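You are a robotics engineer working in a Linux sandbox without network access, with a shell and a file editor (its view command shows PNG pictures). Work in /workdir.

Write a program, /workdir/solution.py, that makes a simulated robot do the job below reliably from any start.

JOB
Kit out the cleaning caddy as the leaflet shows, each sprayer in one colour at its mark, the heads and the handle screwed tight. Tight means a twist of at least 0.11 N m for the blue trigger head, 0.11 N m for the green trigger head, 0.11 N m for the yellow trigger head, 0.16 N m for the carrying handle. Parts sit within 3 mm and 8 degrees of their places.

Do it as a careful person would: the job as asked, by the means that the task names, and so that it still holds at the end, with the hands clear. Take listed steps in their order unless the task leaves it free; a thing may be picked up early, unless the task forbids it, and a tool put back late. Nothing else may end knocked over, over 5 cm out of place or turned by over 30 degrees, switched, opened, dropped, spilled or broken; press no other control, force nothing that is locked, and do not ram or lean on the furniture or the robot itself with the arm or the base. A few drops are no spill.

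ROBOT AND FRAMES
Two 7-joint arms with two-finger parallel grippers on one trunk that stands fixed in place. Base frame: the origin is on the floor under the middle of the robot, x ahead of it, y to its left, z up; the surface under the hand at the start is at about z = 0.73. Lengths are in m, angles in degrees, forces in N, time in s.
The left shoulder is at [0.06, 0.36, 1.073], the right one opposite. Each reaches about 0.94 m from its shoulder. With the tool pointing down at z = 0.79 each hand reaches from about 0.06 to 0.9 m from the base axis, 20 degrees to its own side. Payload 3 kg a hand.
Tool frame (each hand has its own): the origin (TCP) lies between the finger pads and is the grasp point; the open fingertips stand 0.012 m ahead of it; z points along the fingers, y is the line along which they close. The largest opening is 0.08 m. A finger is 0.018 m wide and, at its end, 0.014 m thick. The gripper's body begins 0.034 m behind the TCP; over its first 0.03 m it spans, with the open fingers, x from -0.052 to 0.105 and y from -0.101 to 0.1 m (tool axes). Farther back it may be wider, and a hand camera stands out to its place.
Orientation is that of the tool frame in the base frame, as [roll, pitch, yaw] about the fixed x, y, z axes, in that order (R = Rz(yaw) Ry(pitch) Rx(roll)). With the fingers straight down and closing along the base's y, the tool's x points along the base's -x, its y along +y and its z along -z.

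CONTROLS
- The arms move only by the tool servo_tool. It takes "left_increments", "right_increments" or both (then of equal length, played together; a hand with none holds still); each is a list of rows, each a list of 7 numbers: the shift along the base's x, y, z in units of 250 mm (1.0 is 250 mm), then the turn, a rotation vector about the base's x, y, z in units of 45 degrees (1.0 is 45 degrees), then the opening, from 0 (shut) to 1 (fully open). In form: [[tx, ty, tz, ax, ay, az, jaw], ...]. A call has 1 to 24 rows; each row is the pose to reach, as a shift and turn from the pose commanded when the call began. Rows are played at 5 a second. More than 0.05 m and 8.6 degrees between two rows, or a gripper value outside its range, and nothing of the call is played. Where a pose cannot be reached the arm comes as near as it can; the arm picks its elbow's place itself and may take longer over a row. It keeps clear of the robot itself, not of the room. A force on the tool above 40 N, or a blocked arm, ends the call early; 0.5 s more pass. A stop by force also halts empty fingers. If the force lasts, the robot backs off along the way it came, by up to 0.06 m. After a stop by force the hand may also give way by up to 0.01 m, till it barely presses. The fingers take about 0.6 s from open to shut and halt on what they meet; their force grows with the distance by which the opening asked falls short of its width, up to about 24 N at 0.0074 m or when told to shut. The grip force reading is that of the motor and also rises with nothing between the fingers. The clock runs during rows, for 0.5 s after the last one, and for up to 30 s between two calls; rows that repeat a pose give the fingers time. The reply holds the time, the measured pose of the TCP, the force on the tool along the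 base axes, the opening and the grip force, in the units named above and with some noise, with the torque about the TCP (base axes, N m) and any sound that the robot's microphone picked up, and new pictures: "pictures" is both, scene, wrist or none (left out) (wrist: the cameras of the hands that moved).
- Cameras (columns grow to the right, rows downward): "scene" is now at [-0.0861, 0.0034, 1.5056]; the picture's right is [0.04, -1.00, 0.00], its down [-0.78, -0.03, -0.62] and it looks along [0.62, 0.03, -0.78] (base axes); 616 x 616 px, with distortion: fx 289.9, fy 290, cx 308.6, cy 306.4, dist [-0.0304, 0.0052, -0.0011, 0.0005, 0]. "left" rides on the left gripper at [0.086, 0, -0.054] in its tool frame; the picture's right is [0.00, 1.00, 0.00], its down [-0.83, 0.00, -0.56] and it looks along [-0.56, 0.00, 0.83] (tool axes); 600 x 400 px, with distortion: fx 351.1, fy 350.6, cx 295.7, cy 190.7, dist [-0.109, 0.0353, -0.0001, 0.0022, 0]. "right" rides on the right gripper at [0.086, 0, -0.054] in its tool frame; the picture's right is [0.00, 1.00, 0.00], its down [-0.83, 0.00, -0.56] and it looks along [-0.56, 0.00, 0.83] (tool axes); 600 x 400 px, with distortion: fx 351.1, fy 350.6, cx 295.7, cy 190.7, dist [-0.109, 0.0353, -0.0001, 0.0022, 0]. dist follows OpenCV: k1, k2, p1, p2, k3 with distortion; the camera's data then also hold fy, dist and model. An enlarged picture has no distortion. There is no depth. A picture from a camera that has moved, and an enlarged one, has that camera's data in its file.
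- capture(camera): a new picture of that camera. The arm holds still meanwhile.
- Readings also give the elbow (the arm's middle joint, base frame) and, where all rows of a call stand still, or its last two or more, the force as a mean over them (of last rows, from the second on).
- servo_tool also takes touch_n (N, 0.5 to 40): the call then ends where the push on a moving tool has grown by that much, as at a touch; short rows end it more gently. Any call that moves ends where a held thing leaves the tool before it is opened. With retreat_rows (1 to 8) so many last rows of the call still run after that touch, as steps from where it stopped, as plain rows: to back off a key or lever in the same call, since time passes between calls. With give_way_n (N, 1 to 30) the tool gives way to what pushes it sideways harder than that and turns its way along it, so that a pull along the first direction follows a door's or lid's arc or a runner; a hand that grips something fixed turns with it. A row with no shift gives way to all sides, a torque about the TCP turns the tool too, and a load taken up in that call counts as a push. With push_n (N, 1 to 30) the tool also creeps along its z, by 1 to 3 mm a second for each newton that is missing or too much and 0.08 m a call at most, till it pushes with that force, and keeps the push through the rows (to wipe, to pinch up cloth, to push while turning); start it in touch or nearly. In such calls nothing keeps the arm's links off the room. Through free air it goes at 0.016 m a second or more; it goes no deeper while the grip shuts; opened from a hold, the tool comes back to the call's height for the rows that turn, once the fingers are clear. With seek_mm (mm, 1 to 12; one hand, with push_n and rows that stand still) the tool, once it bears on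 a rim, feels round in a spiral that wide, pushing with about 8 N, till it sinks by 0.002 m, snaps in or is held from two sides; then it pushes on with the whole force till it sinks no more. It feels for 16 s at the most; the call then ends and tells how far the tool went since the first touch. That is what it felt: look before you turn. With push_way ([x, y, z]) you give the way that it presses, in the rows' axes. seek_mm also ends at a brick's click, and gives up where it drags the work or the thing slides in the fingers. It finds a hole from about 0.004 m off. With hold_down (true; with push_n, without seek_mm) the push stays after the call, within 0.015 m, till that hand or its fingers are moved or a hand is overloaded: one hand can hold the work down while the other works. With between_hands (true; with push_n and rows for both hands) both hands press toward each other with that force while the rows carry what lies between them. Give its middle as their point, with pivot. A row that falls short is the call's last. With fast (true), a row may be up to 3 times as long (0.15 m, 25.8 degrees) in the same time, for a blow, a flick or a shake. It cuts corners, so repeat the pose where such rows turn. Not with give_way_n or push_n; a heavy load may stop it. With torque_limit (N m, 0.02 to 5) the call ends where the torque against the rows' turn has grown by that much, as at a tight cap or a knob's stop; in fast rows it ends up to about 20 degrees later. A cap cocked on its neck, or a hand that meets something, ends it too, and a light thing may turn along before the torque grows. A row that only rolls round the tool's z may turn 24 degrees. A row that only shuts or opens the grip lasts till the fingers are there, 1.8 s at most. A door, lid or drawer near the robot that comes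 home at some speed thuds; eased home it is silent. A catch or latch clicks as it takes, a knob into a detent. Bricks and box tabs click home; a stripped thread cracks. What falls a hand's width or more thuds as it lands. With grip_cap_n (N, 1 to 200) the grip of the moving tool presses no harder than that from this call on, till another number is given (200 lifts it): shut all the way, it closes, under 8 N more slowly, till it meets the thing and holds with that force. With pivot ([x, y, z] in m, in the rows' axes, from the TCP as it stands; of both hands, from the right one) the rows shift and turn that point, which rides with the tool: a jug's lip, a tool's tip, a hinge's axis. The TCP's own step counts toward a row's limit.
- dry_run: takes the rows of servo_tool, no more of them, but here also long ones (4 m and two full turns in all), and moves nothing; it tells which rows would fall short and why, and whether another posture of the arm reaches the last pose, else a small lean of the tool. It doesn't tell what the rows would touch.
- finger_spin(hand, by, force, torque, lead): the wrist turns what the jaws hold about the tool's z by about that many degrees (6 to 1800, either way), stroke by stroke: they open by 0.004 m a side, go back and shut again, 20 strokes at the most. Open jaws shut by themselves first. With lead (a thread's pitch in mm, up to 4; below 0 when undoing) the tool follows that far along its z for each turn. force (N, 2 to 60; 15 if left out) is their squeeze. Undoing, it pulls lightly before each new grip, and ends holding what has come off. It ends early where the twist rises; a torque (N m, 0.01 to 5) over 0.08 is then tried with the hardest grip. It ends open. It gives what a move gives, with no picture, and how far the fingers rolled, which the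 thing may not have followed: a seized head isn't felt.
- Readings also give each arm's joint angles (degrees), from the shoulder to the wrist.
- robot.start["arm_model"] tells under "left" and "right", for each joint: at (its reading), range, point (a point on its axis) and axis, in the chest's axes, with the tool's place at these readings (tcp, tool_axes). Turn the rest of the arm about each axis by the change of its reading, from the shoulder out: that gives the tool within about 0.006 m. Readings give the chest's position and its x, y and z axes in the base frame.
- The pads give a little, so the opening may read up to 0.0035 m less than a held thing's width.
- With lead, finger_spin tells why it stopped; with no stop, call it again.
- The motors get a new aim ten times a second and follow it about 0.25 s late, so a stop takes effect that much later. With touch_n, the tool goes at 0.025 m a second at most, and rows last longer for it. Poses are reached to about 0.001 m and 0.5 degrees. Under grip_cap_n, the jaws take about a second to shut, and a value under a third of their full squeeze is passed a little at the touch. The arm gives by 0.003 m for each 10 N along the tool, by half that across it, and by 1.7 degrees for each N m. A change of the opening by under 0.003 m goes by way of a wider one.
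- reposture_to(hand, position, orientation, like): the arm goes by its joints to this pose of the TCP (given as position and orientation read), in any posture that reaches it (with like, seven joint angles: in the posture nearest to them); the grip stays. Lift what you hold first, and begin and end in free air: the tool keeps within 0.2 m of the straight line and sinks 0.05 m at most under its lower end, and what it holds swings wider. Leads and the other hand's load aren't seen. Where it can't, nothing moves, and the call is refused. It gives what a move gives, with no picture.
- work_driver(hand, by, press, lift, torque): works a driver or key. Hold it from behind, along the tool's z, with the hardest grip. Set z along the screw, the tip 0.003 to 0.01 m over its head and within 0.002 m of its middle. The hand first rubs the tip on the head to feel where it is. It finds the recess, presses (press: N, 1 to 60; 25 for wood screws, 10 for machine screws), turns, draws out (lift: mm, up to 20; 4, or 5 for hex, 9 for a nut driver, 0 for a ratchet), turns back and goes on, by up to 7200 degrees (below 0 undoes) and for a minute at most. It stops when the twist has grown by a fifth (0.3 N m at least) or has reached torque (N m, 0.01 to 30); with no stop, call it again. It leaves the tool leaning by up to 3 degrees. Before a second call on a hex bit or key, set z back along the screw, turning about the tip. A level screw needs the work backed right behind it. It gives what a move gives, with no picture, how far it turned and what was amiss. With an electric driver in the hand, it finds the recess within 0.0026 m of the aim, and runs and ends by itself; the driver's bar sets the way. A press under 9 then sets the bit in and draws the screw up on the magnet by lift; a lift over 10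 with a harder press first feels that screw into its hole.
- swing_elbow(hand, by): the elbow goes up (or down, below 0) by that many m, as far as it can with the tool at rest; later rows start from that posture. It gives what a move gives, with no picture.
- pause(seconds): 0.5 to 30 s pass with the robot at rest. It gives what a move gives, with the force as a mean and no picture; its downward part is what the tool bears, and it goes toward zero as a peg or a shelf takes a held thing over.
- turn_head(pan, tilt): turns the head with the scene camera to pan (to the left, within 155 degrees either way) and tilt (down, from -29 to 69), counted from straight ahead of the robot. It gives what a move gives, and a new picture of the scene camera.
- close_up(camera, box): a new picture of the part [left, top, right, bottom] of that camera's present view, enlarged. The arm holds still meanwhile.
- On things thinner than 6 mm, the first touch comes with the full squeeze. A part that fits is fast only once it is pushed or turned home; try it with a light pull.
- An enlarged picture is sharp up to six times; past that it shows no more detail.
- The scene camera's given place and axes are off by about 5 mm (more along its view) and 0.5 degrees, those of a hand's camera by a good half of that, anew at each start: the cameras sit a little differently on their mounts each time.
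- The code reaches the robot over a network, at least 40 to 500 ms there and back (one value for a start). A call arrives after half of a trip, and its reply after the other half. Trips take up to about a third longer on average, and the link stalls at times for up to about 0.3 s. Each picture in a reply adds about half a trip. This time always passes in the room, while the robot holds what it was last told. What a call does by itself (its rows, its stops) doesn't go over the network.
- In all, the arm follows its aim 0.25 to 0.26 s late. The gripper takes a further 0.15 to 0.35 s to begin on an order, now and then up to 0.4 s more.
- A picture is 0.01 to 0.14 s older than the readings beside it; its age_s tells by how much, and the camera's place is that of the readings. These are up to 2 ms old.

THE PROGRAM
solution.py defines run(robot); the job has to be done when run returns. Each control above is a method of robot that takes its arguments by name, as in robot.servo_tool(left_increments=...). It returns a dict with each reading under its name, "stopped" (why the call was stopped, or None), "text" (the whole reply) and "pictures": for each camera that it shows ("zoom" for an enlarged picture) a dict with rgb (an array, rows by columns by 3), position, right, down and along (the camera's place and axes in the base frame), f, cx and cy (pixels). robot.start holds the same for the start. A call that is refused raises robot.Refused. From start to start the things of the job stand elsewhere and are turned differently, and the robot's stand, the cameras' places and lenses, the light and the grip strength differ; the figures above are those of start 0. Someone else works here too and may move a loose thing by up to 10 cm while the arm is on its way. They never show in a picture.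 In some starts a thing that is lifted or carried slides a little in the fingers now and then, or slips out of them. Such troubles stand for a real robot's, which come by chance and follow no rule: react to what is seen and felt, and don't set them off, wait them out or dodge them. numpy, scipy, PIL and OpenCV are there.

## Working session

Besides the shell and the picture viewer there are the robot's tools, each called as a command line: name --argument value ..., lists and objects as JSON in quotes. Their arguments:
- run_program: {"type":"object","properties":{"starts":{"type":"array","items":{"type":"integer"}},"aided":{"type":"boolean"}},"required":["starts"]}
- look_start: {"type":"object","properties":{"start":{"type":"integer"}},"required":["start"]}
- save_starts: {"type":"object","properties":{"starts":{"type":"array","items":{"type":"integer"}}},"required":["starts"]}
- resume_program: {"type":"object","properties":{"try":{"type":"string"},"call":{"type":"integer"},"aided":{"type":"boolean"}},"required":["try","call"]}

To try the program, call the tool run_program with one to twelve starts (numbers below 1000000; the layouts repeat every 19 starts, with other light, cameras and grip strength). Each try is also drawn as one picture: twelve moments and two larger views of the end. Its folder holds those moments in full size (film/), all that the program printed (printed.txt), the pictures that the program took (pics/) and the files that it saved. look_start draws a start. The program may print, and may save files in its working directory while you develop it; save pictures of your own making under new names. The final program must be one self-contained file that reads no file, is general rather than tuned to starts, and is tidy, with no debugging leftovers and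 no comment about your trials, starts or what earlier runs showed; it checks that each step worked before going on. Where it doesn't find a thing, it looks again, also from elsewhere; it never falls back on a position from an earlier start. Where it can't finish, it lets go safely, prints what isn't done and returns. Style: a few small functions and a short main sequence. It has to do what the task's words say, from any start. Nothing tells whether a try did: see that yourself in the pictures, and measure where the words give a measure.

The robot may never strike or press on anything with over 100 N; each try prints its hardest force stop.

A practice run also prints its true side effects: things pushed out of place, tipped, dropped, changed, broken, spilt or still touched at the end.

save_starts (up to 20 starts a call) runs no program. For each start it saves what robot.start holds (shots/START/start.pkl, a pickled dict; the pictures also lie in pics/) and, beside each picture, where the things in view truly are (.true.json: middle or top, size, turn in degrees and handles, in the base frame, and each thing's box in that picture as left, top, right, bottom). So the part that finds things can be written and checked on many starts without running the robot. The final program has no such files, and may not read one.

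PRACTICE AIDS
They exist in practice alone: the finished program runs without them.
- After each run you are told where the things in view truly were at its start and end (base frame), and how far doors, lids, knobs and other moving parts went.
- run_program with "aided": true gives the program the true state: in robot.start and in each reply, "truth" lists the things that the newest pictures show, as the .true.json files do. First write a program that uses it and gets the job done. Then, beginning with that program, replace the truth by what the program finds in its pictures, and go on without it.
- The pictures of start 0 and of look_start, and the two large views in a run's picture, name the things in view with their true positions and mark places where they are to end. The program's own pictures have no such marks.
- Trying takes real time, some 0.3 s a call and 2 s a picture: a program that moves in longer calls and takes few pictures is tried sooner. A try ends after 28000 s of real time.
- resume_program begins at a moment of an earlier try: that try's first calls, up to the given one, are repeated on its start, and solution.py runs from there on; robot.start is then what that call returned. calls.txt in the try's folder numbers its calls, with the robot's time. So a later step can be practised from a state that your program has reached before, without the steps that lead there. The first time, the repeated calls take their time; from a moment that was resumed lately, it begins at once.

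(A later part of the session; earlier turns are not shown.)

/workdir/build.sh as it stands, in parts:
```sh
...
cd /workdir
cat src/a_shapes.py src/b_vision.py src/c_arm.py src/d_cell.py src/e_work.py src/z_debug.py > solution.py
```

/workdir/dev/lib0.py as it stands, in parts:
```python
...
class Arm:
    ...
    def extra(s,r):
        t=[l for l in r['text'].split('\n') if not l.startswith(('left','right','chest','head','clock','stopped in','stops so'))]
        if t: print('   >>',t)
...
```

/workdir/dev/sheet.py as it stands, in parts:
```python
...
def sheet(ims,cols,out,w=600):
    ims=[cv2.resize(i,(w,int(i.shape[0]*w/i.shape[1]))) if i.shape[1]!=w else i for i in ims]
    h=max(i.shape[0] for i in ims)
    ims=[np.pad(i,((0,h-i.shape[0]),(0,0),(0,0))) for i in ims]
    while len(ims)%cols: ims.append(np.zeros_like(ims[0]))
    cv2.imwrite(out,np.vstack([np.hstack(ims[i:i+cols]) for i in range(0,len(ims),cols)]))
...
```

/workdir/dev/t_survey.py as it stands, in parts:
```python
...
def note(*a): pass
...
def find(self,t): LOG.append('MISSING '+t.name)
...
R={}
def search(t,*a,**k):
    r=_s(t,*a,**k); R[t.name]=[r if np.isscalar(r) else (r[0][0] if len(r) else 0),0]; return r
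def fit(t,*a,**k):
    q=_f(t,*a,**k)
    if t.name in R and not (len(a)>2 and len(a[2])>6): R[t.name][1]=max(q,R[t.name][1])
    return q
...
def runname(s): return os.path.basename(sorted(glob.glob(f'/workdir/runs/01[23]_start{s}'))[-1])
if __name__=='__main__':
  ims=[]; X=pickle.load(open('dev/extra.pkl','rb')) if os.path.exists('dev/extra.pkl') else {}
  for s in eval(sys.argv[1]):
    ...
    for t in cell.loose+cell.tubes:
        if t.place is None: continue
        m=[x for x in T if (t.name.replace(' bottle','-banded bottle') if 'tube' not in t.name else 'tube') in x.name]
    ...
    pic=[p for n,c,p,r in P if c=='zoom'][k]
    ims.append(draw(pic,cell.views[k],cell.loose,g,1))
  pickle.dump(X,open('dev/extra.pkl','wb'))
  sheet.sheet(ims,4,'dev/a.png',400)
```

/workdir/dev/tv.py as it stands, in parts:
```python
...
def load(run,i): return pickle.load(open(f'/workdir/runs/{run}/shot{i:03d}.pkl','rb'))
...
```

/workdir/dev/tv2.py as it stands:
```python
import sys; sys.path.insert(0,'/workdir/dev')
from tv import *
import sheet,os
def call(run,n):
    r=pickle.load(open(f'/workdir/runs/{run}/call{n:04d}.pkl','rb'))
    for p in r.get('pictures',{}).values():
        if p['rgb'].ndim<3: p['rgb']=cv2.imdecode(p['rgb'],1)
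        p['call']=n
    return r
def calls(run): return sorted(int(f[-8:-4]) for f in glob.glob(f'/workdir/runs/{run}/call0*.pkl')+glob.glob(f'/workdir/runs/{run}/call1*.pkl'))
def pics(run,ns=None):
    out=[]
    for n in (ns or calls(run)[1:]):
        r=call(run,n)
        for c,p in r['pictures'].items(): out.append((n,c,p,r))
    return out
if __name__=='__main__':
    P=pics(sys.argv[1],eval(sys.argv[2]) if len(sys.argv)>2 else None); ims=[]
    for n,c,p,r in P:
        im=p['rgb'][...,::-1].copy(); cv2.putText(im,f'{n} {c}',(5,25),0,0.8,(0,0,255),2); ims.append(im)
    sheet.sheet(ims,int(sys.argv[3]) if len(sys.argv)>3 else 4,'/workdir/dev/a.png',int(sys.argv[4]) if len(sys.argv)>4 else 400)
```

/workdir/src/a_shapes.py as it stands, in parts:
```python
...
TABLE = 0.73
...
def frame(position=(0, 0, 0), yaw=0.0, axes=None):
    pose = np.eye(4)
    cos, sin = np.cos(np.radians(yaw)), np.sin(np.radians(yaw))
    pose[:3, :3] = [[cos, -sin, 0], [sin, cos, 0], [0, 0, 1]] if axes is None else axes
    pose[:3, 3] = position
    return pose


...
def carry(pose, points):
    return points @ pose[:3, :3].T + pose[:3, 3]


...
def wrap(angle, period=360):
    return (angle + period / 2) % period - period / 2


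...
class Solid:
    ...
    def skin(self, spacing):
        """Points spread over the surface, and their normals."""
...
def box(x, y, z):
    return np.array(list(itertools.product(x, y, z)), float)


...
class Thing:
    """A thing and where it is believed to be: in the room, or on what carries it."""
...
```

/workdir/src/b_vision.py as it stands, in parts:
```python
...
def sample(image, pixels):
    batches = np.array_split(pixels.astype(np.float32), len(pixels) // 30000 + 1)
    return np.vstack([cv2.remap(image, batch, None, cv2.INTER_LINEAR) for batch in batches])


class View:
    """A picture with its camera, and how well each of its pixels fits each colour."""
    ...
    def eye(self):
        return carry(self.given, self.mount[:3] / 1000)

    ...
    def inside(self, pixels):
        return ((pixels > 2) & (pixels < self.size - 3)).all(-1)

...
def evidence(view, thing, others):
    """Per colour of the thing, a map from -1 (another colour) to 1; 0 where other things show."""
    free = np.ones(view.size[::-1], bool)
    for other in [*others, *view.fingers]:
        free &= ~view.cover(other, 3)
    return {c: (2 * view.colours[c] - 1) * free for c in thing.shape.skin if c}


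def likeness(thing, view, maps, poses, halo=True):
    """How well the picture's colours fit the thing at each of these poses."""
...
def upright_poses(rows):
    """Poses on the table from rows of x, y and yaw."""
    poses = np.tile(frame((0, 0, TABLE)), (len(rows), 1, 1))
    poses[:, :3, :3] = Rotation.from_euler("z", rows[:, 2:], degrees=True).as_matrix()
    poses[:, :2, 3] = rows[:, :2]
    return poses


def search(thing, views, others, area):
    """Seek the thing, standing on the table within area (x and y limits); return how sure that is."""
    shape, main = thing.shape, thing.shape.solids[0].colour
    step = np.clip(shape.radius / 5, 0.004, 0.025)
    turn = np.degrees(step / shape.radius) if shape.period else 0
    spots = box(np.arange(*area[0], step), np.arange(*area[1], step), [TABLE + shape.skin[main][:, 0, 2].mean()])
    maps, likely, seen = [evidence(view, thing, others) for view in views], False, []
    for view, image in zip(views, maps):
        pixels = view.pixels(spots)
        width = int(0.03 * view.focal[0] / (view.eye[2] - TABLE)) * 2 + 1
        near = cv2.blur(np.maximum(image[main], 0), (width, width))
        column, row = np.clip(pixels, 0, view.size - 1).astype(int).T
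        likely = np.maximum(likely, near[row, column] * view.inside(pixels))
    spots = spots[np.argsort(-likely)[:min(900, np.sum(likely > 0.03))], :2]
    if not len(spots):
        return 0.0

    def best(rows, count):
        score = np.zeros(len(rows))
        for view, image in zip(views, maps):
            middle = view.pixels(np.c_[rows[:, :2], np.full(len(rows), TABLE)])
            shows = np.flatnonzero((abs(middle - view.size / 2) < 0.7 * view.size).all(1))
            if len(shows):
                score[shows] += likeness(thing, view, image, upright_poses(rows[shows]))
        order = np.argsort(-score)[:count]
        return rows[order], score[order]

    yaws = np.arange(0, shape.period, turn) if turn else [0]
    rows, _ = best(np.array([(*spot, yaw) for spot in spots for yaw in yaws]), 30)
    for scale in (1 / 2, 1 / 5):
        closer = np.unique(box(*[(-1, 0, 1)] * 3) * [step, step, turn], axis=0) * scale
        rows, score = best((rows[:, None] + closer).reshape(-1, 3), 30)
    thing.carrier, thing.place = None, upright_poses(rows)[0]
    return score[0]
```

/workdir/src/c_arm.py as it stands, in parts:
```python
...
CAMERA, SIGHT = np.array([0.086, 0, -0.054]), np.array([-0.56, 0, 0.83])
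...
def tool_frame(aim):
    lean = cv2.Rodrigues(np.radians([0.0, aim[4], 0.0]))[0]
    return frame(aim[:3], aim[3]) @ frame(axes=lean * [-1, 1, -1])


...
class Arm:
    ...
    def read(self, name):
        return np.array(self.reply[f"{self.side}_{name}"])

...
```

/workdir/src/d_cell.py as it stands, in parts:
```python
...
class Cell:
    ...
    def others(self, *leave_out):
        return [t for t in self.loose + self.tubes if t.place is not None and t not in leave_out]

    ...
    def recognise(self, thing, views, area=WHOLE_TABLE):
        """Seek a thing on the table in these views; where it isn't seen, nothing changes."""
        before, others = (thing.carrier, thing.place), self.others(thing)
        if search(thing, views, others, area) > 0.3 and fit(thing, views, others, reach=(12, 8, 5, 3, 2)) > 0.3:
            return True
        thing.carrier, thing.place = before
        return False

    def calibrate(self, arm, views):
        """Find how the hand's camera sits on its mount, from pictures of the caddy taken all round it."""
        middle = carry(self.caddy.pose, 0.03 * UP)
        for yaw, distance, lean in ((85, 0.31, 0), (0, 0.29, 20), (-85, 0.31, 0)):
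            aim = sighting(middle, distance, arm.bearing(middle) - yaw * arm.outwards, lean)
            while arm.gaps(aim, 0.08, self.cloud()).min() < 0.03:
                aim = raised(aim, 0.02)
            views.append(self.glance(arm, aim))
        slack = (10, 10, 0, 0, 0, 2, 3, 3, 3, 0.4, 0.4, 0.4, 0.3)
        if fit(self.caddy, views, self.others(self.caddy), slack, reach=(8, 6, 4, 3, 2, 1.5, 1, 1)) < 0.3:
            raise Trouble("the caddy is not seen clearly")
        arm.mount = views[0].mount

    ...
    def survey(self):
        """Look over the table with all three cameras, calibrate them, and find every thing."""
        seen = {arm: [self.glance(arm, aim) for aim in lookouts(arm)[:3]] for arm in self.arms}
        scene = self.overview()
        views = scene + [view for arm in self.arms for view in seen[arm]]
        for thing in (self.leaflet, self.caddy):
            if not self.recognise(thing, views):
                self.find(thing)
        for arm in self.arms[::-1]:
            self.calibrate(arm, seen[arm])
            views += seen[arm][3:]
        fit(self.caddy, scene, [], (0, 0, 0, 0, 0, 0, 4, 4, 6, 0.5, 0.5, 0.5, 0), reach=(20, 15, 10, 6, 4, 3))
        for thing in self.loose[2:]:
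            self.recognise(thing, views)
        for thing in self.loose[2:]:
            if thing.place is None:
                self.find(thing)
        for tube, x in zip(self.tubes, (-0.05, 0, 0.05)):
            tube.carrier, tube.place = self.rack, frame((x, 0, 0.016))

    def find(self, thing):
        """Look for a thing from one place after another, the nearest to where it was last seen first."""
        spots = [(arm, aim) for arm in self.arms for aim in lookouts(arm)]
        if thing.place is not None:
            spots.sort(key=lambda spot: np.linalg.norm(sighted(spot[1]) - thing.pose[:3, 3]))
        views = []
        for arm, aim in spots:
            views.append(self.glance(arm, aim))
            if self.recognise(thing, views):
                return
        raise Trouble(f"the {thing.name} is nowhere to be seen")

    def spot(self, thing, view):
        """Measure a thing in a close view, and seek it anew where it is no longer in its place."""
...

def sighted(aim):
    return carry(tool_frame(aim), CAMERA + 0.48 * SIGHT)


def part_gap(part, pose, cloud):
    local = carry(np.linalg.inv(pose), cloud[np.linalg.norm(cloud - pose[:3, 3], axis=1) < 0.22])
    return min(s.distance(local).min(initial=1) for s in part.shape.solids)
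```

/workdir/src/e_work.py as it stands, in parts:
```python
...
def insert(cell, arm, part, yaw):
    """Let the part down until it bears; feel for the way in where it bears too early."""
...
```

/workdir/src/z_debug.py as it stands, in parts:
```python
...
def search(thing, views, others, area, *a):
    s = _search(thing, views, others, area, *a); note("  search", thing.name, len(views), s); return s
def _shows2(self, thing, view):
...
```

```bash
cd /workdir && sed -i 's/        if t.place is None: continue\n        m=/XX/; s/^        if t.place is None: continue/        if t.place is None or (t.carrier and t.carrier.place is None): continue/' dev/t_survey.py && sed -i 's/ims.append(draw(pic,cell.views\[k\],cell.loose,g,1))/ims.append(draw(pic,cell.views[k],cell.loose,g,1)[60:520])/' dev/t_survey.py && sed -i 's/        return \[t for t in self.loose + self.tubes if t.place is not None and t not in leave_out\]/        return [t for t in self.loose + self.tubes if t.place is not None and t not in leave_out]/' src/d_cell.py && time python dev/t_survey.py "range(14)"
```

```text
0 25s cad 4.2/.47 0|bh 2.5/.81 1|gh 2.6/.77 1|yh 3.4/.74 0|bb 2.2/.55 1|gb 1.4/.60 0|yb 3.0/.55 0|fun 5.7/.64 1|bru 5.6/.64 1|br 5.3/.83 0|gr 3.0/.72 0|yr 5.6/.81 0|pum 2.0/.44 2!!!7d MISSING leaflet MISSING rack MISSING handle
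1 24s cad 3.9/.50 0|rac 2.6/.36|bh 6.2/.77 1|gh 2.4/.77 1|yh 5.5/.69 1|bb 3.4/.49 2|gb .6/.65 1|yb 1.7/.54 1!!!6d|fun 2.1/.60 2|bru 3.5/.67 1|br 3.6/.73 0|gr 5.6/.90 1|yr 7.7/.78 1|pum 4.8/.61 1|t 26!!!0d|t 24!!!0d|t 24!!!0d MISSING leaflet MISSING handle
2 24s cad 4.0/.61 0|rac 3.8/.48|bh 2.2/.83 1|gh 1.8/.85 0|yh 3.1/.77 1|bb 2.2/.60 1|gb 3.8/.57 2|yb 3.0/.63 0|fun 2.0/.64 2|bru 4.0/.69 0|br 3.1/.78 1|gr 1.8/.90 1|yr 3.3/.82 1|pum 2.7/.74 1|t 18!!!0d|t 18!!!0d|t 18!!!0d MISSING leaflet MISSING handle
3 24s cad 2.5/.37 1|rac 3.2/.81|bh 3.1/.79 1|gh 2.6/.82 1|yh 3.2/.77 0|bb 4.4/.53 2|gb 1.2/.62 1|yb 1.6/.55 0|fun 2.0/.58 1|bru 5.6/.65 2|br 3.2/.78 0|gr 2.3/.90 0|yr 3.4/.80 1|pum 2.3/.46 1|t 1|t 1|t 1 MISSING leaflet MISSING handle
4 25s cad 2.7/.31 0|rac 2.5/.42|bh 2.9/.69 1|gh 1.9/.68 1|yh 4.9/.68 1|bb 2.7/.57 1|gb 1.0/.57 3|yb 1.3/.51 1!!!7d|fun 1.2/.59 0|bru 2.4/.67 1|br 2.3/.67 1|gr 7.8/.78 1|yr 5.3/.79 1|pum 2.2/.56 0|t 28!!!0d|t 22!!!0d|t 21!!!0d MISSING leaflet MISSING handle
5 24s cad 4.2/.62 1|rac 2.7/.47|bh 1.9/.72 1|gh 1.9/.67 1|yh 3.6/.73 1|bb 1.0/.58 1|gb .6/.67 1|yb 2.5/.57 1|fun 2.2/.63 0|bru 2.8/.64 1|br 3.4/.87 1|gr 2.8/.88 1|yr 1.9/.71 1|pum 3.0/.66 1|t 5!!!0d|t 2|t 1 MISSING leaflet MISSING handle
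6 27s cad 3.3/.48 1|rac 2.9/.73|bh 3.6/.74 1|gh 1.4/.69 1|yh 3.5/.67 1|bb 1.8/.56 1|gb 1.5/.47 0|yb 4.4/.53 0|fun 1.6/.62 1|bru 3.8/.64 2|br 3.9/.65 0|gr 2.4/.77 1|yr 2.6/.64 1|pum 2.0/.63 1|t 0|t 0|t 0 MISSING leaflet MISSING handle
7 27s cad 4.1/.64 0|rac 2.9/.39|han 4.2/.81|bh 2.7/.81 1|gh 2.6/.73 1|yh 3.7/.73 1|bb .7/.35 5!!!-9d|gb 1.4/.58 0|yb 2.5/.44 1|fun 2.6/.68 1|bru 3.2/.71 1|br 2.5/.80 1|gr 7.4/.82 0|yr 2.6/.68 1|pum 2.8/.60 1|t 7!!!0d|t 3|t 1 MISSING leaflet
8 25s cad 3.1/.44 0|bh 3.5/.79 0|gh 2.3/.76 0|yh 4.9/.78 1|bb .8/.66 4|gb .7/.49 1|yb 1.1/.59 1|fun 3.8/.61 1|br 2.1/.77 2|gr 2.3/.95 1|yr 4.2/.73 1|pum 1.9/.65 0 MISSING leaflet MISSING rack MISSING handle MISSING brush
9 25s cad 3.7/.50 0|rac 2.5/.79|bh 2.9/.79 0|gh 2.0/.76 1|yh 2.3/.75 2|bb 1.9/.45 1|gb .9/.54 0|yb 6.8/.59 1|fun 5.3/.66 1|bru 3.5/.62 1|br 2.8/.77 1|gr 7.1/.89 0|yr 7.1/.80 0|pum 1.6/.58 1|t 1|t 1|t 1 MISSING leaflet MISSING handle
10 24s cad 3.6/.42 1|bh 2.7/.71 0|gh 2.1/.68 1|yh 4.7/.70 0|bb 3.9/.54 2|gb .9/.55 6!!!-0d|yb 2.6/.53 4|fun 4.9/.62 1|br 3.0/.69 1|gr 7.2/.83 1|yr 5.2/.65 1|pum 2.2/.37 12!!!1d MISSING leaflet MISSING rack MISSING handle MISSING brush
11 23s cad 3.1/.42 1|rac 3.2/.45|bh 2.7/.83 0|gh 2.2/.71 1|yh 3.5/.67 1|bb 1.6/.56 1|gb .7/.59 1|yb 1.8/.64 1|fun 1.5/.65 2|bru 4.7/.70 1|br 2.7/.75 1|gr 4.6/.83 1|yr 5.3/.77 1|pum 1.8/.56 0|t 13!!!0d|t 13!!!0d|t 13!!!0d MISSING leaflet MISSING handle
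12 21s cad 3.6/.50 1|bh 2.0/.79 0|gh 1.9/.76 1|yh 4.4/.79 0|bb 1.5/.57 1|gb .8/.52 0!!!17d|yb 1.1/.48 3!!!9d|fun 3.0/.75 1|bru 2.9/.73 1|br 5.6/.90 1|gr 2.7/.83 1|yr 2.5/.69 1|pum 2.9/.67 1 MISSING leaflet MISSING rack MISSING handle
13 24s cad 3.0/.49 0|bh 2.9/.85 0|gh 1.8/.79 1|yh 3.0/.79 0|bb 3.4/.65 1|gb 2.0/.59 1|yb 6.3/.57 1|fun 4.6/.66 1|br 6.4/.95 0|gr 3.9/.93 0|yr 7.0/.86 0|pum 5.2/.64 1 MISSING leaflet MISSING rack MISSING handle MISSING brush
real	5m46.222s
user	5m22.842s
sys	0m28.134s
```

```bash
cd /workdir && cat > dev/t1.py <<'E'
import sys; sys.path.insert(0,'dev')
from t_survey import *
ims=[]
for s,ns in ((8,(6,8,11)),(13,(6,2,10))):
  for n,c,p,r in pics(runname(s),ns):
    v=View(p)
    im=p['rgb'][...,::-1].copy()//2
    im[...,2]+=(v.colours['wood']*127).astype(np.uint8)
    im[...,0]+=(v.colours['black']*127).astype(np.uint8)
    im[...,1]+=(v.colours['print']*127).astype(np.uint8)
    ims.append(im[:400] if c!='zoom' else im[80:490])
sheet.sheet(ims,3,'dev/a.png',500)
E
python dev/t1.py
```

```text
(no output)
```

View /workdir/dev/a.png

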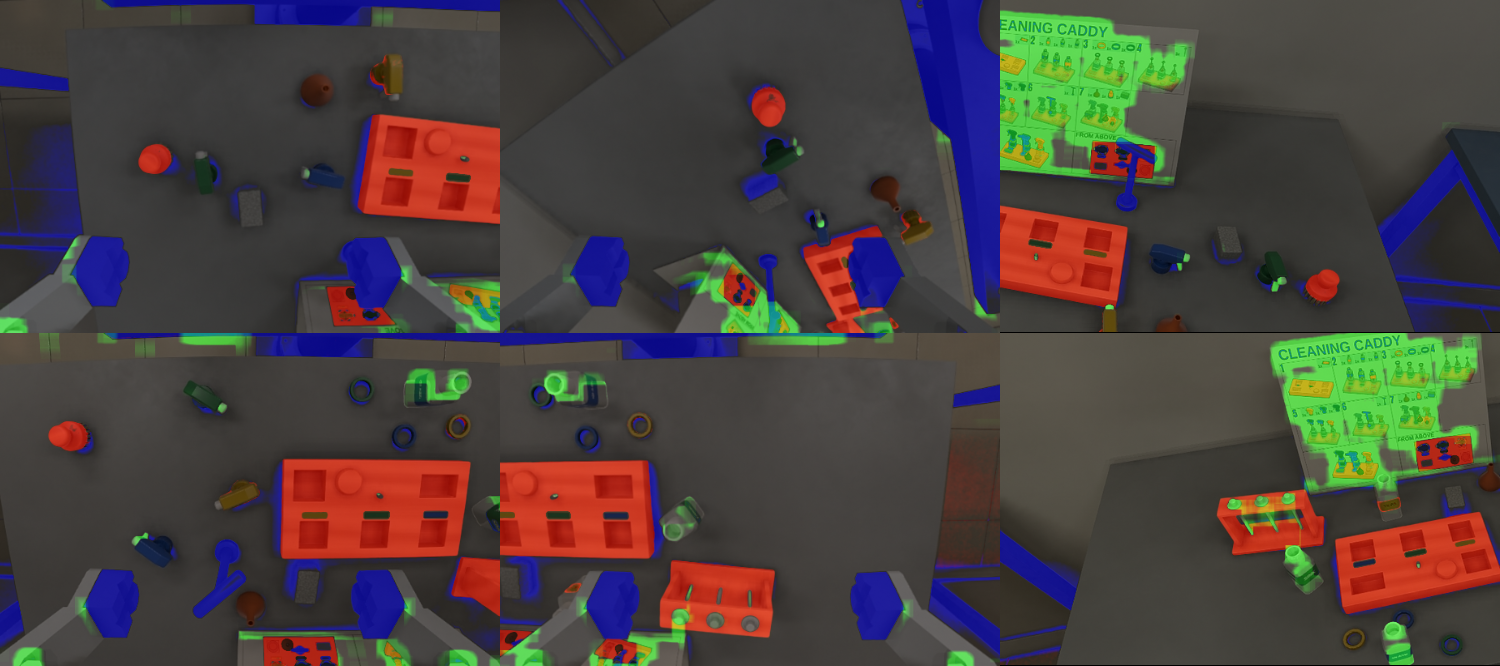

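```bash
cd /workdir && python - <<'E'
s=open('src/b_vision.py').read()
a=s.index('def search(')
s=s[:a]+'''def search(thing, views, others, area):
    """The likeliest few poses of the thing, standing on the table within area, each with its score."""
    shape, main = thing.shape, thing.shape.solids[0].colour
    step = np.clip(shape.radius / 6, 0.004, 0.02)
    turn = np.degrees(step / shape.radius) if shape.period else 0
    spots = box(np.arange(*area[0], step), np.arange(*area[1], step), [TABLE + shape.skin[main][:, 0, 2].mean()])
    maps, likely = [evidence(view, thing, others) for view in views], 0
    for view, image in zip(views, maps):
        pixels, present = view.pixels(spots), np.maximum(image[main], 0)
        width = int(shape.radius * view.focal[0] / np.linalg.norm(view.eye - sighted(view))) * 2 + 1
        near = cv2.blur(present, (width, width)) - cv2.blur(present, (2 * width + 1,) * 2)
        likely = likely + sample(near, pixels[:, None])[:, 0] * view.inside(pixels)
    spots = spots[np.argsort(-likely)[:400], :2]

    def ranked(rows):
        score = np.zeros(len(rows))
        for view, image in zip(views, maps):
            middle = view.pixels(np.c_[rows[:, :2], np.full(len(rows), TABLE)])
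            shows = np.flatnonzero((abs(middle - view.size / 2) < 0.7 * view.size).all(1))
            if len(shows):
                score[shows] += likeness(thing, view, image, upright_poses(rows[shows]))
        order = np.argsort(-score)
        return rows[order], score[order]

    rows, _ = ranked(np.array([(*spot, yaw) for spot in spots for yaw in (np.arange(0, shape.period, turn) if turn else [0])]))
    found = []
    while len(rows) and len(found) < 5:
        best = rows[:1]
        rows = rows[(abs(rows - best)[:, :2].max(1) > 1.5 * step) | (abs(wrap(rows[:, 2] - best[0, 2], shape.period or 1)) > 2.5 * turn)]
        for scale in (1 / 2, 1 / 2, 1 / 4, 1 / 8):
            best, score = ranked(best[0] + np.unique(box(*[(-1, 0, 1)] * 3) * [step, step, turn], axis=0) * scale)
        found.append((score[0], upright_poses(best)[0]))
    return sorted(found, key=lambda pair: -pair[0])


def sighted(view):
    """The point of the table in the middle of the picture."""
    along = view.given[:3, 2]
    return view.eye + along * (TABLE - view.eye[2]) / along[2]
'''
open('src/b_vision.py','w').write(s)
s=open('src/d_cell.py').read()
a=s.index('        before, others = (thing.carrier'); b=s.index('    def calibrate')
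s=s[:a]+'''        others = self.others(thing)
        found, best = search(thing, views, others, area), 0.3
        for score, pose in found:
            if score > max(0.3, 0.6 * found[0][0]) and best < 0.6:
                guess = Thing(thing.name, thing.shape)
                guess.pose = pose
                quality = fit(guess, views, others, reach=np.array([10, 7, 5, 3, 2]) * max(1, thing.shape.radius / 0.1))
                if quality > best:
                    thing.carrier, thing.place, best = None, guess.pose, quality + 0.03
        return best > 0.3

'''+s[b:]
s=s.replace('''np.linalg.norm(sighted(spot[1]) - thing.pose[:3, 3]))''','''np.linalg.norm(carry(tool_frame(spot[1]), CAMERA + 0.48 * SIGHT) - thing.pose[:3, 3]))''')
a=s.index('def sighted(aim)'); b=s.index('def part_gap')
s=s[:a]+s[b:]
s=s.replace('''        for thing in (self.leaflet, self.caddy):
            if not self.recognise(thing, views):
                self.find(thing)
''','''        for thing, pictures in ((self.caddy, views), (self.leaflet, scene)):
            if not self.recognise(thing, pictures):
                self.find(thing)
''')
open('src/d_cell.py','w').write(s)
s=open('src/z_debug.py').read()
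s=s.replace('''note("  search", thing.name, len(views), s); return s''','''note("  search", thing.name, len(views), [a for a, b in s]); return s''')
open('src/z_debug.py','w').write(s)
E
python - <<'E'
import re
s=open('/workdir/dev/t_survey.py').read()
s=s.replace("pickle.dump(X,open('dev/extra.pkl','wb'))","pickle.dump(X,open(f'dev/extra{os.environ.get(\"K\",\"\")}.pkl','wb'))").replace("'dev/a.png',400)","f'dev/a{os.environ.get(\"K\",\"\")}.png',400)").replace("X=pickle.load(open('dev/extra.pkl','rb')) if os.path.exists('dev/extra.pkl') else {}","X={}")
open('/workdir/dev/t_survey.py','w').write(s)
E
export OMP_NUM_THREADS=1 OPENBLAS_NUM_THREADS=1; python -m cProfile -s cumtime dev/t_survey.py "[8]" | head -40 | cut -c1-400
```

```text
8 20s lea 1.4/.46|cad 3.1/.58 0|rac 3.2/.82|han 5.3/.80|bh 3.5/.79 0|gh 2.3/.75 0|yh 4.9/.78 1|bb .8/.66 4|gb 1.2/.56 1|yb 1.2/.59 1|fun 3.8/.61 1|bru 2.4/.65 0|br 2.1/.76 2|gr 2.3/.95 1|yr 4.2/.73 1|pum 1.9/.65 0|t 1|t 1|t 1
         4790906 function calls (4776227 primitive calls) in 20.741 seconds

   Ordered by: cumulative time

   ncalls  tottime  percall  cumtime  percall filename:lineno(function)
    381/1    0.023    0.000   20.742   20.742 {built-in method builtins.exec}
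        1    0.001    0.001   20.742   20.742 t_survey.py:1(<module>)
        1    0.000    0.000   19.290   19.290 <string>:825(survey)
       16    0.000    0.000   18.410    1.151 t_survey.py:25(rec)
       16    0.001    0.000   18.410    1.151 <string>:786(recognise)
       16    0.002    0.000   15.447    0.965 t_survey.py:19(search)
       16    0.162    0.010   15.445    0.965 <string>:458(search)
      336    0.122    0.000   13.130    0.039 <string>:472(ranked)
     3307    2.982    0.001   12.336    0.004 <string>:434(likeness)
    28849    4.892    0.000    6.419    0.000 <string>:292(pixels)
   125092    3.708    0.000    3.708    0.000 {method 'reduce' of 'numpy.ufunc' objects}
       27    0.000    0.000    3.297    0.122 t_survey.py:21(fit)
       27    0.039    0.001    3.296    0.122 <string>:381(fit)
     9117    0.479    0.000    2.374    0.000 <string>:44(unit)
     1474    0.340    0.000    2.145    0.001 <string>:342(outline)
    47735    0.646    0.000    2.074    0.000 _linalg.py:2623(norm)
    24623    0.013    0.000    1.513    0.000 {method 'sum' of 'numpy.ndarray' objects}
    24623    0.008    0.000    1.499    0.000 _methods.py:49(_sum)
     8885    0.043    0.000    1.390    0.000 <string>:254(hides)
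    24250    0.622    0.000    1.131    0.000 <string>:73(hides)
       56    0.003    0.000    1.108    0.020 __init__.py:1(<module>)
      206    0.102    0.000    1.021    0.005 <string>:426(evidence)
    11450    0.046    0.000    0.996    0.000 <string>:266(sample)
     2144    0.081    0.000    0.916    0.000 <string>:332(cover)
       35    0.013    0.000    0.750    0.021 <string>:129(__init__)
      914    0.145    0.000    0.654    0.001 <string>:360(nearest_edges)
      126    0.300    0.002    0.610    0.005 <string>:81(edges)
    11646    0.577    0.000    0.577    0.000 {remap}
       15    0.075    0.005    0.532    0.035 <string>:274(__init__)
    33355    0.094    0.000    0.532    0.000 <string>:35(nudge)
        2    0.000    0.000    0.453    0.227 <string>:799(calibrate)
      698    0.023    0.000    0.449    0.001 <string>:395(misses)
    472/2    0.003    0.000    0.420    0.210 <frozen importlib._bootstrap>:1349(_find_and_load)
    471/2    0.002    0.000    0.420    0.210 <frozen importlib._bootstrap>:1304(_find_and_load_unlocked)
```

```bash
cd /workdir && export OMP_NUM_THREADS=1 OPENBLAS_NUM_THREADS=1; (K=1 python dev/t_survey.py "range(7)" 1 > dev/o1.txt 2>&1 & K=2 python dev/t_survey.py "range(7,14)" 1 > dev/o2.txt 2>&1; wait); cat dev/o1.txt dev/o2.txt | sed 's/|[bgy][hr] [^|]* [012]\b//g'; python -c "
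import cv2,numpy as np
cv2.imwrite('dev/a.png',np.vstack([cv2.imread('dev/a1.png'),cv2.imread('dev/a2.png')]))"
```

```text
0 19s lea 1.3/.43|cad 4.2/.66 0|rac 2.7/.43|han 3.7/.81|bb 2.2/.55 1|gb 1.3/.60 0|yb 2.6/.56 0|fun 5.8/.65 1|bru 6.0/.67 1|pum 1.9/.65 1|t 21!!!0d|t 21!!!0d|t 21!!!0d
1 19s lea 1.0/.33|cad 3.9/.65 0|rac 2.6/.47|han 5.0/.75|bb 3.4/.50 2|gb .6/.65 1|yb 1.9/.54 1!!!6d|fun 2.1/.60 2|bru 3.5/.68 1|pum 4.9/.61 1|t 2|t 1|t 0
2 17s lea 1.3/.57|cad 4.2/.74 0|rac 3.8/.49|han 2.7/.79|bb 2.2/.59 1|gb 3.8/.57 2|yb 3.0/.63 0|fun 1.9/.64 2|bru 4.0/.68 0|pum 2.7/.74 1|t 16!!!0d|t 16!!!0d|t 16!!!0d
3 18s lea 1.0/.46|cad 2.5/.52 1|rac 3.3/.82|han 3.1/.76|bb 4.4/.53 2|gb 1.2/.62 1|yb 1.7/.55 0|fun 2.1/.61 2|bru 5.7/.65 2|pum 2.4/.57 1|t 1|t 1|t 1
4 18s lea 1.2/.57|cad 2.7/.40 0|rac 2.5/.45|han 6.2/.78|bb 2.7/.57 1|gb 1.0/.57 3|yb 1.3/.54 1!!!7d|fun 1.6/.62 0|bru 2.5/.69 1|pum 2.3/.61 0|t 29!!!0d|t 21!!!0d|t 21!!!0d
5 16s lea 1.3/.59|cad 4.2/.77 1|rac 2.7/.47|han 3.3/.79|bb 1.0/.58 1|gb .6/.62 1|yb 2.5/.57 1|fun 2.2/.63 0|bru 2.8/.63 1|pum 3.1/.65 1|t 8!!!0d|t 8!!!0d|t 7!!!0d
6 18s lea 1.1/.45|cad 3.4/.63 1|rac 2.7/.41|han 3.4/.82|bb 1.7/.57 1|gb 1.6/.47 0|yb 4.4/.54 0|fun 1.6/.61 1|bru 4.4/.68 2|pum 2.0/.62 1|t 13!!!0d|t 13!!!0d|t 13!!!0d
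7 18s lea 1.3/.53|cad 4.1/.77 0|rac 2.9/.45|han 4.4/.81|bb .7/.51 2|gb 1.3/.58 0|yb 2.4/.45 1!!!8d|fun 2.7/.67 1|bru 3.2/.72 1|pum 2.8/.60 1|t 12!!!0d|t 12!!!0d|t 12!!!0d
8 16s lea 1.4/.46|cad 3.1/.58 0|rac 3.2/.82|han 5.3/.80|bb .8/.66 4|gb 1.2/.56 1|yb 1.2/.59 1|fun 3.8/.61 1|bru 2.4/.65 0|pum 1.9/.65 0|t 1|t 1|t 1
9 18s lea 1.2/.52|cad 3.4/.62 0|rac 2.5/.79|han 3.0/.84|bb 1.9/.47 2|gb .9/.56 0|yb 6.8/.59 1|fun 5.3/.66 1|bru 3.5/.64 1|pum 1.6/.58 1|t 1|t 1|t 1
10 18s lea 1.2/.46|cad 3.8/.49 1|rac 3.5/.39|bb 3.0/.55 2|gb .9/.61 6!!!13d|yb 2.7/.53 4|fun 4.9/.63 1|bru 2.3/.73 2|pum 2.2/.61 0|t 27!!!0d|t 24!!!0d|t 23!!!0d MISSING handle
11 17s lea 1.3/.44|cad 3.1/.53 1|rac 3.3/.80|han 2.4/.75|bb 1.6/.57 1|gb 1.0/.58 1|yb 1.8/.65 1|fun 1.5/.64 2|bru 4.8/.70 1|pum 1.8/.57 0|t 1|t 1|t 1
12 19s lea .9/.45|cad 3.7/.56 1|rac 4.0/.49|han 4.3/.87|bb 1.5/.58 1|gb .8/.58 1|yb 1.4/.52 3!!!9d|fun 2.9/.75 1|bru 2.9/.73 1|pum 2.9/.67 1|t 11!!!0d|t 12!!!0d|t 11!!!0d
13 19s lea 1.3/.49|cad 3.3/.61 0|rac 3.7/.82|han 4.2/.83|bb 3.5/.65 1|gb 2.0/.59 1|yb 6.4/.57 1|fun 4.6/.66 1|bru 1.7/.81 2|pum 5.6/.65 1|t 2|t 2|t 1
```

View /workdir/dev/a.png

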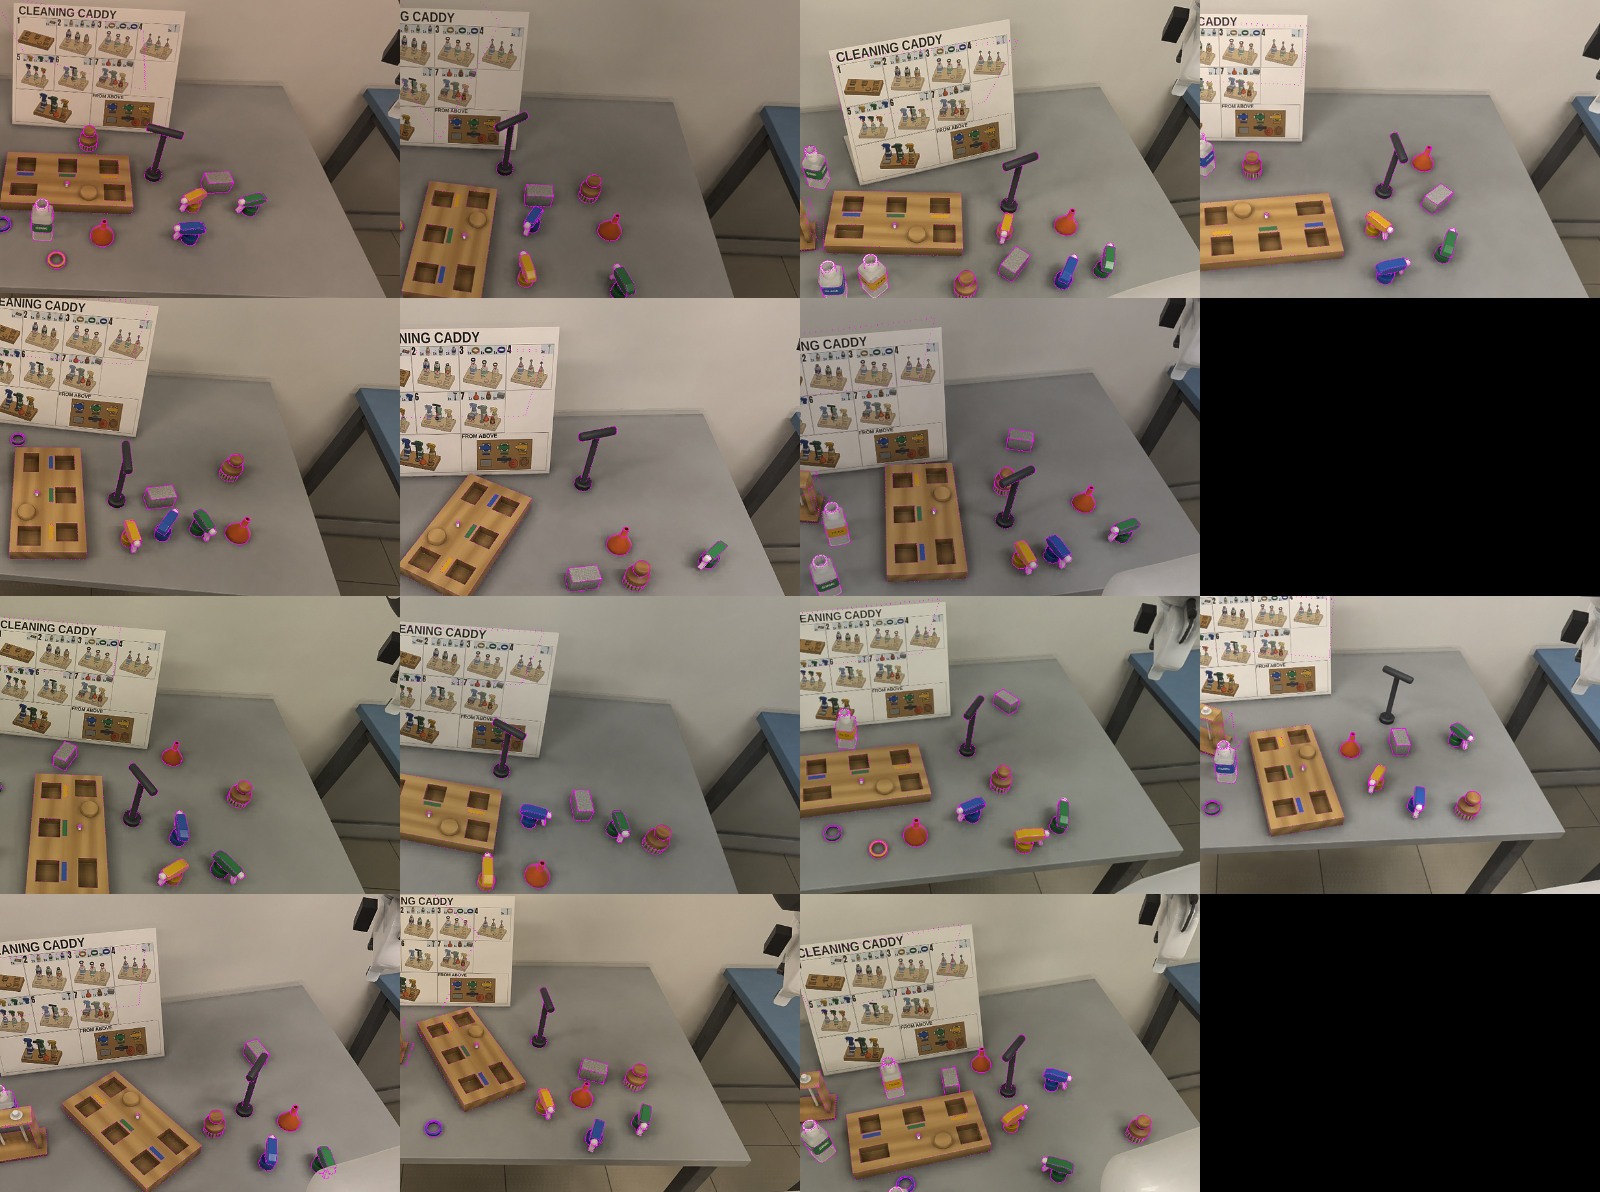

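```bash
cd /workdir && cat > dev/t1.py <<'E'
import sys; sys.path.insert(0,'dev')
from t_survey import *
ims=[]
for n,c,p,r in pics(runname(0),(11,7)):
    v=View(p); T=frame((0.86,-0.066,TABLE),-3)
    t,y=np.meshgrid(np.arange(330,-30,-1.),np.arange(240,-240,-1.),indexing='ij')
    P=np.stack([-75+t*150/303,y,2+t*263/303],-1)/1000
    im=sample(p['rgb'],v.pixels(carry(T,P)))[...,::-1].copy()
    for k in range(0,330,50): cv2.putText(im,str(k),(0,330-k),0,0.35,(0,0,255)); im[330-k,20:30]=(0,0,255)
    for k in range(-200,201,50): cv2.putText(im,str(k),(240-k-10,355),0,0.35,(0,0,255)); im[335:345,240-k]=(0,0,255)
    ims.append(cv2.resize(im,None,fx=1.5,fy=1.5))
sheet.sheet(ims,2,'dev/a.png',720)
E
python dev/t1.py
```

```text
(no output)
```

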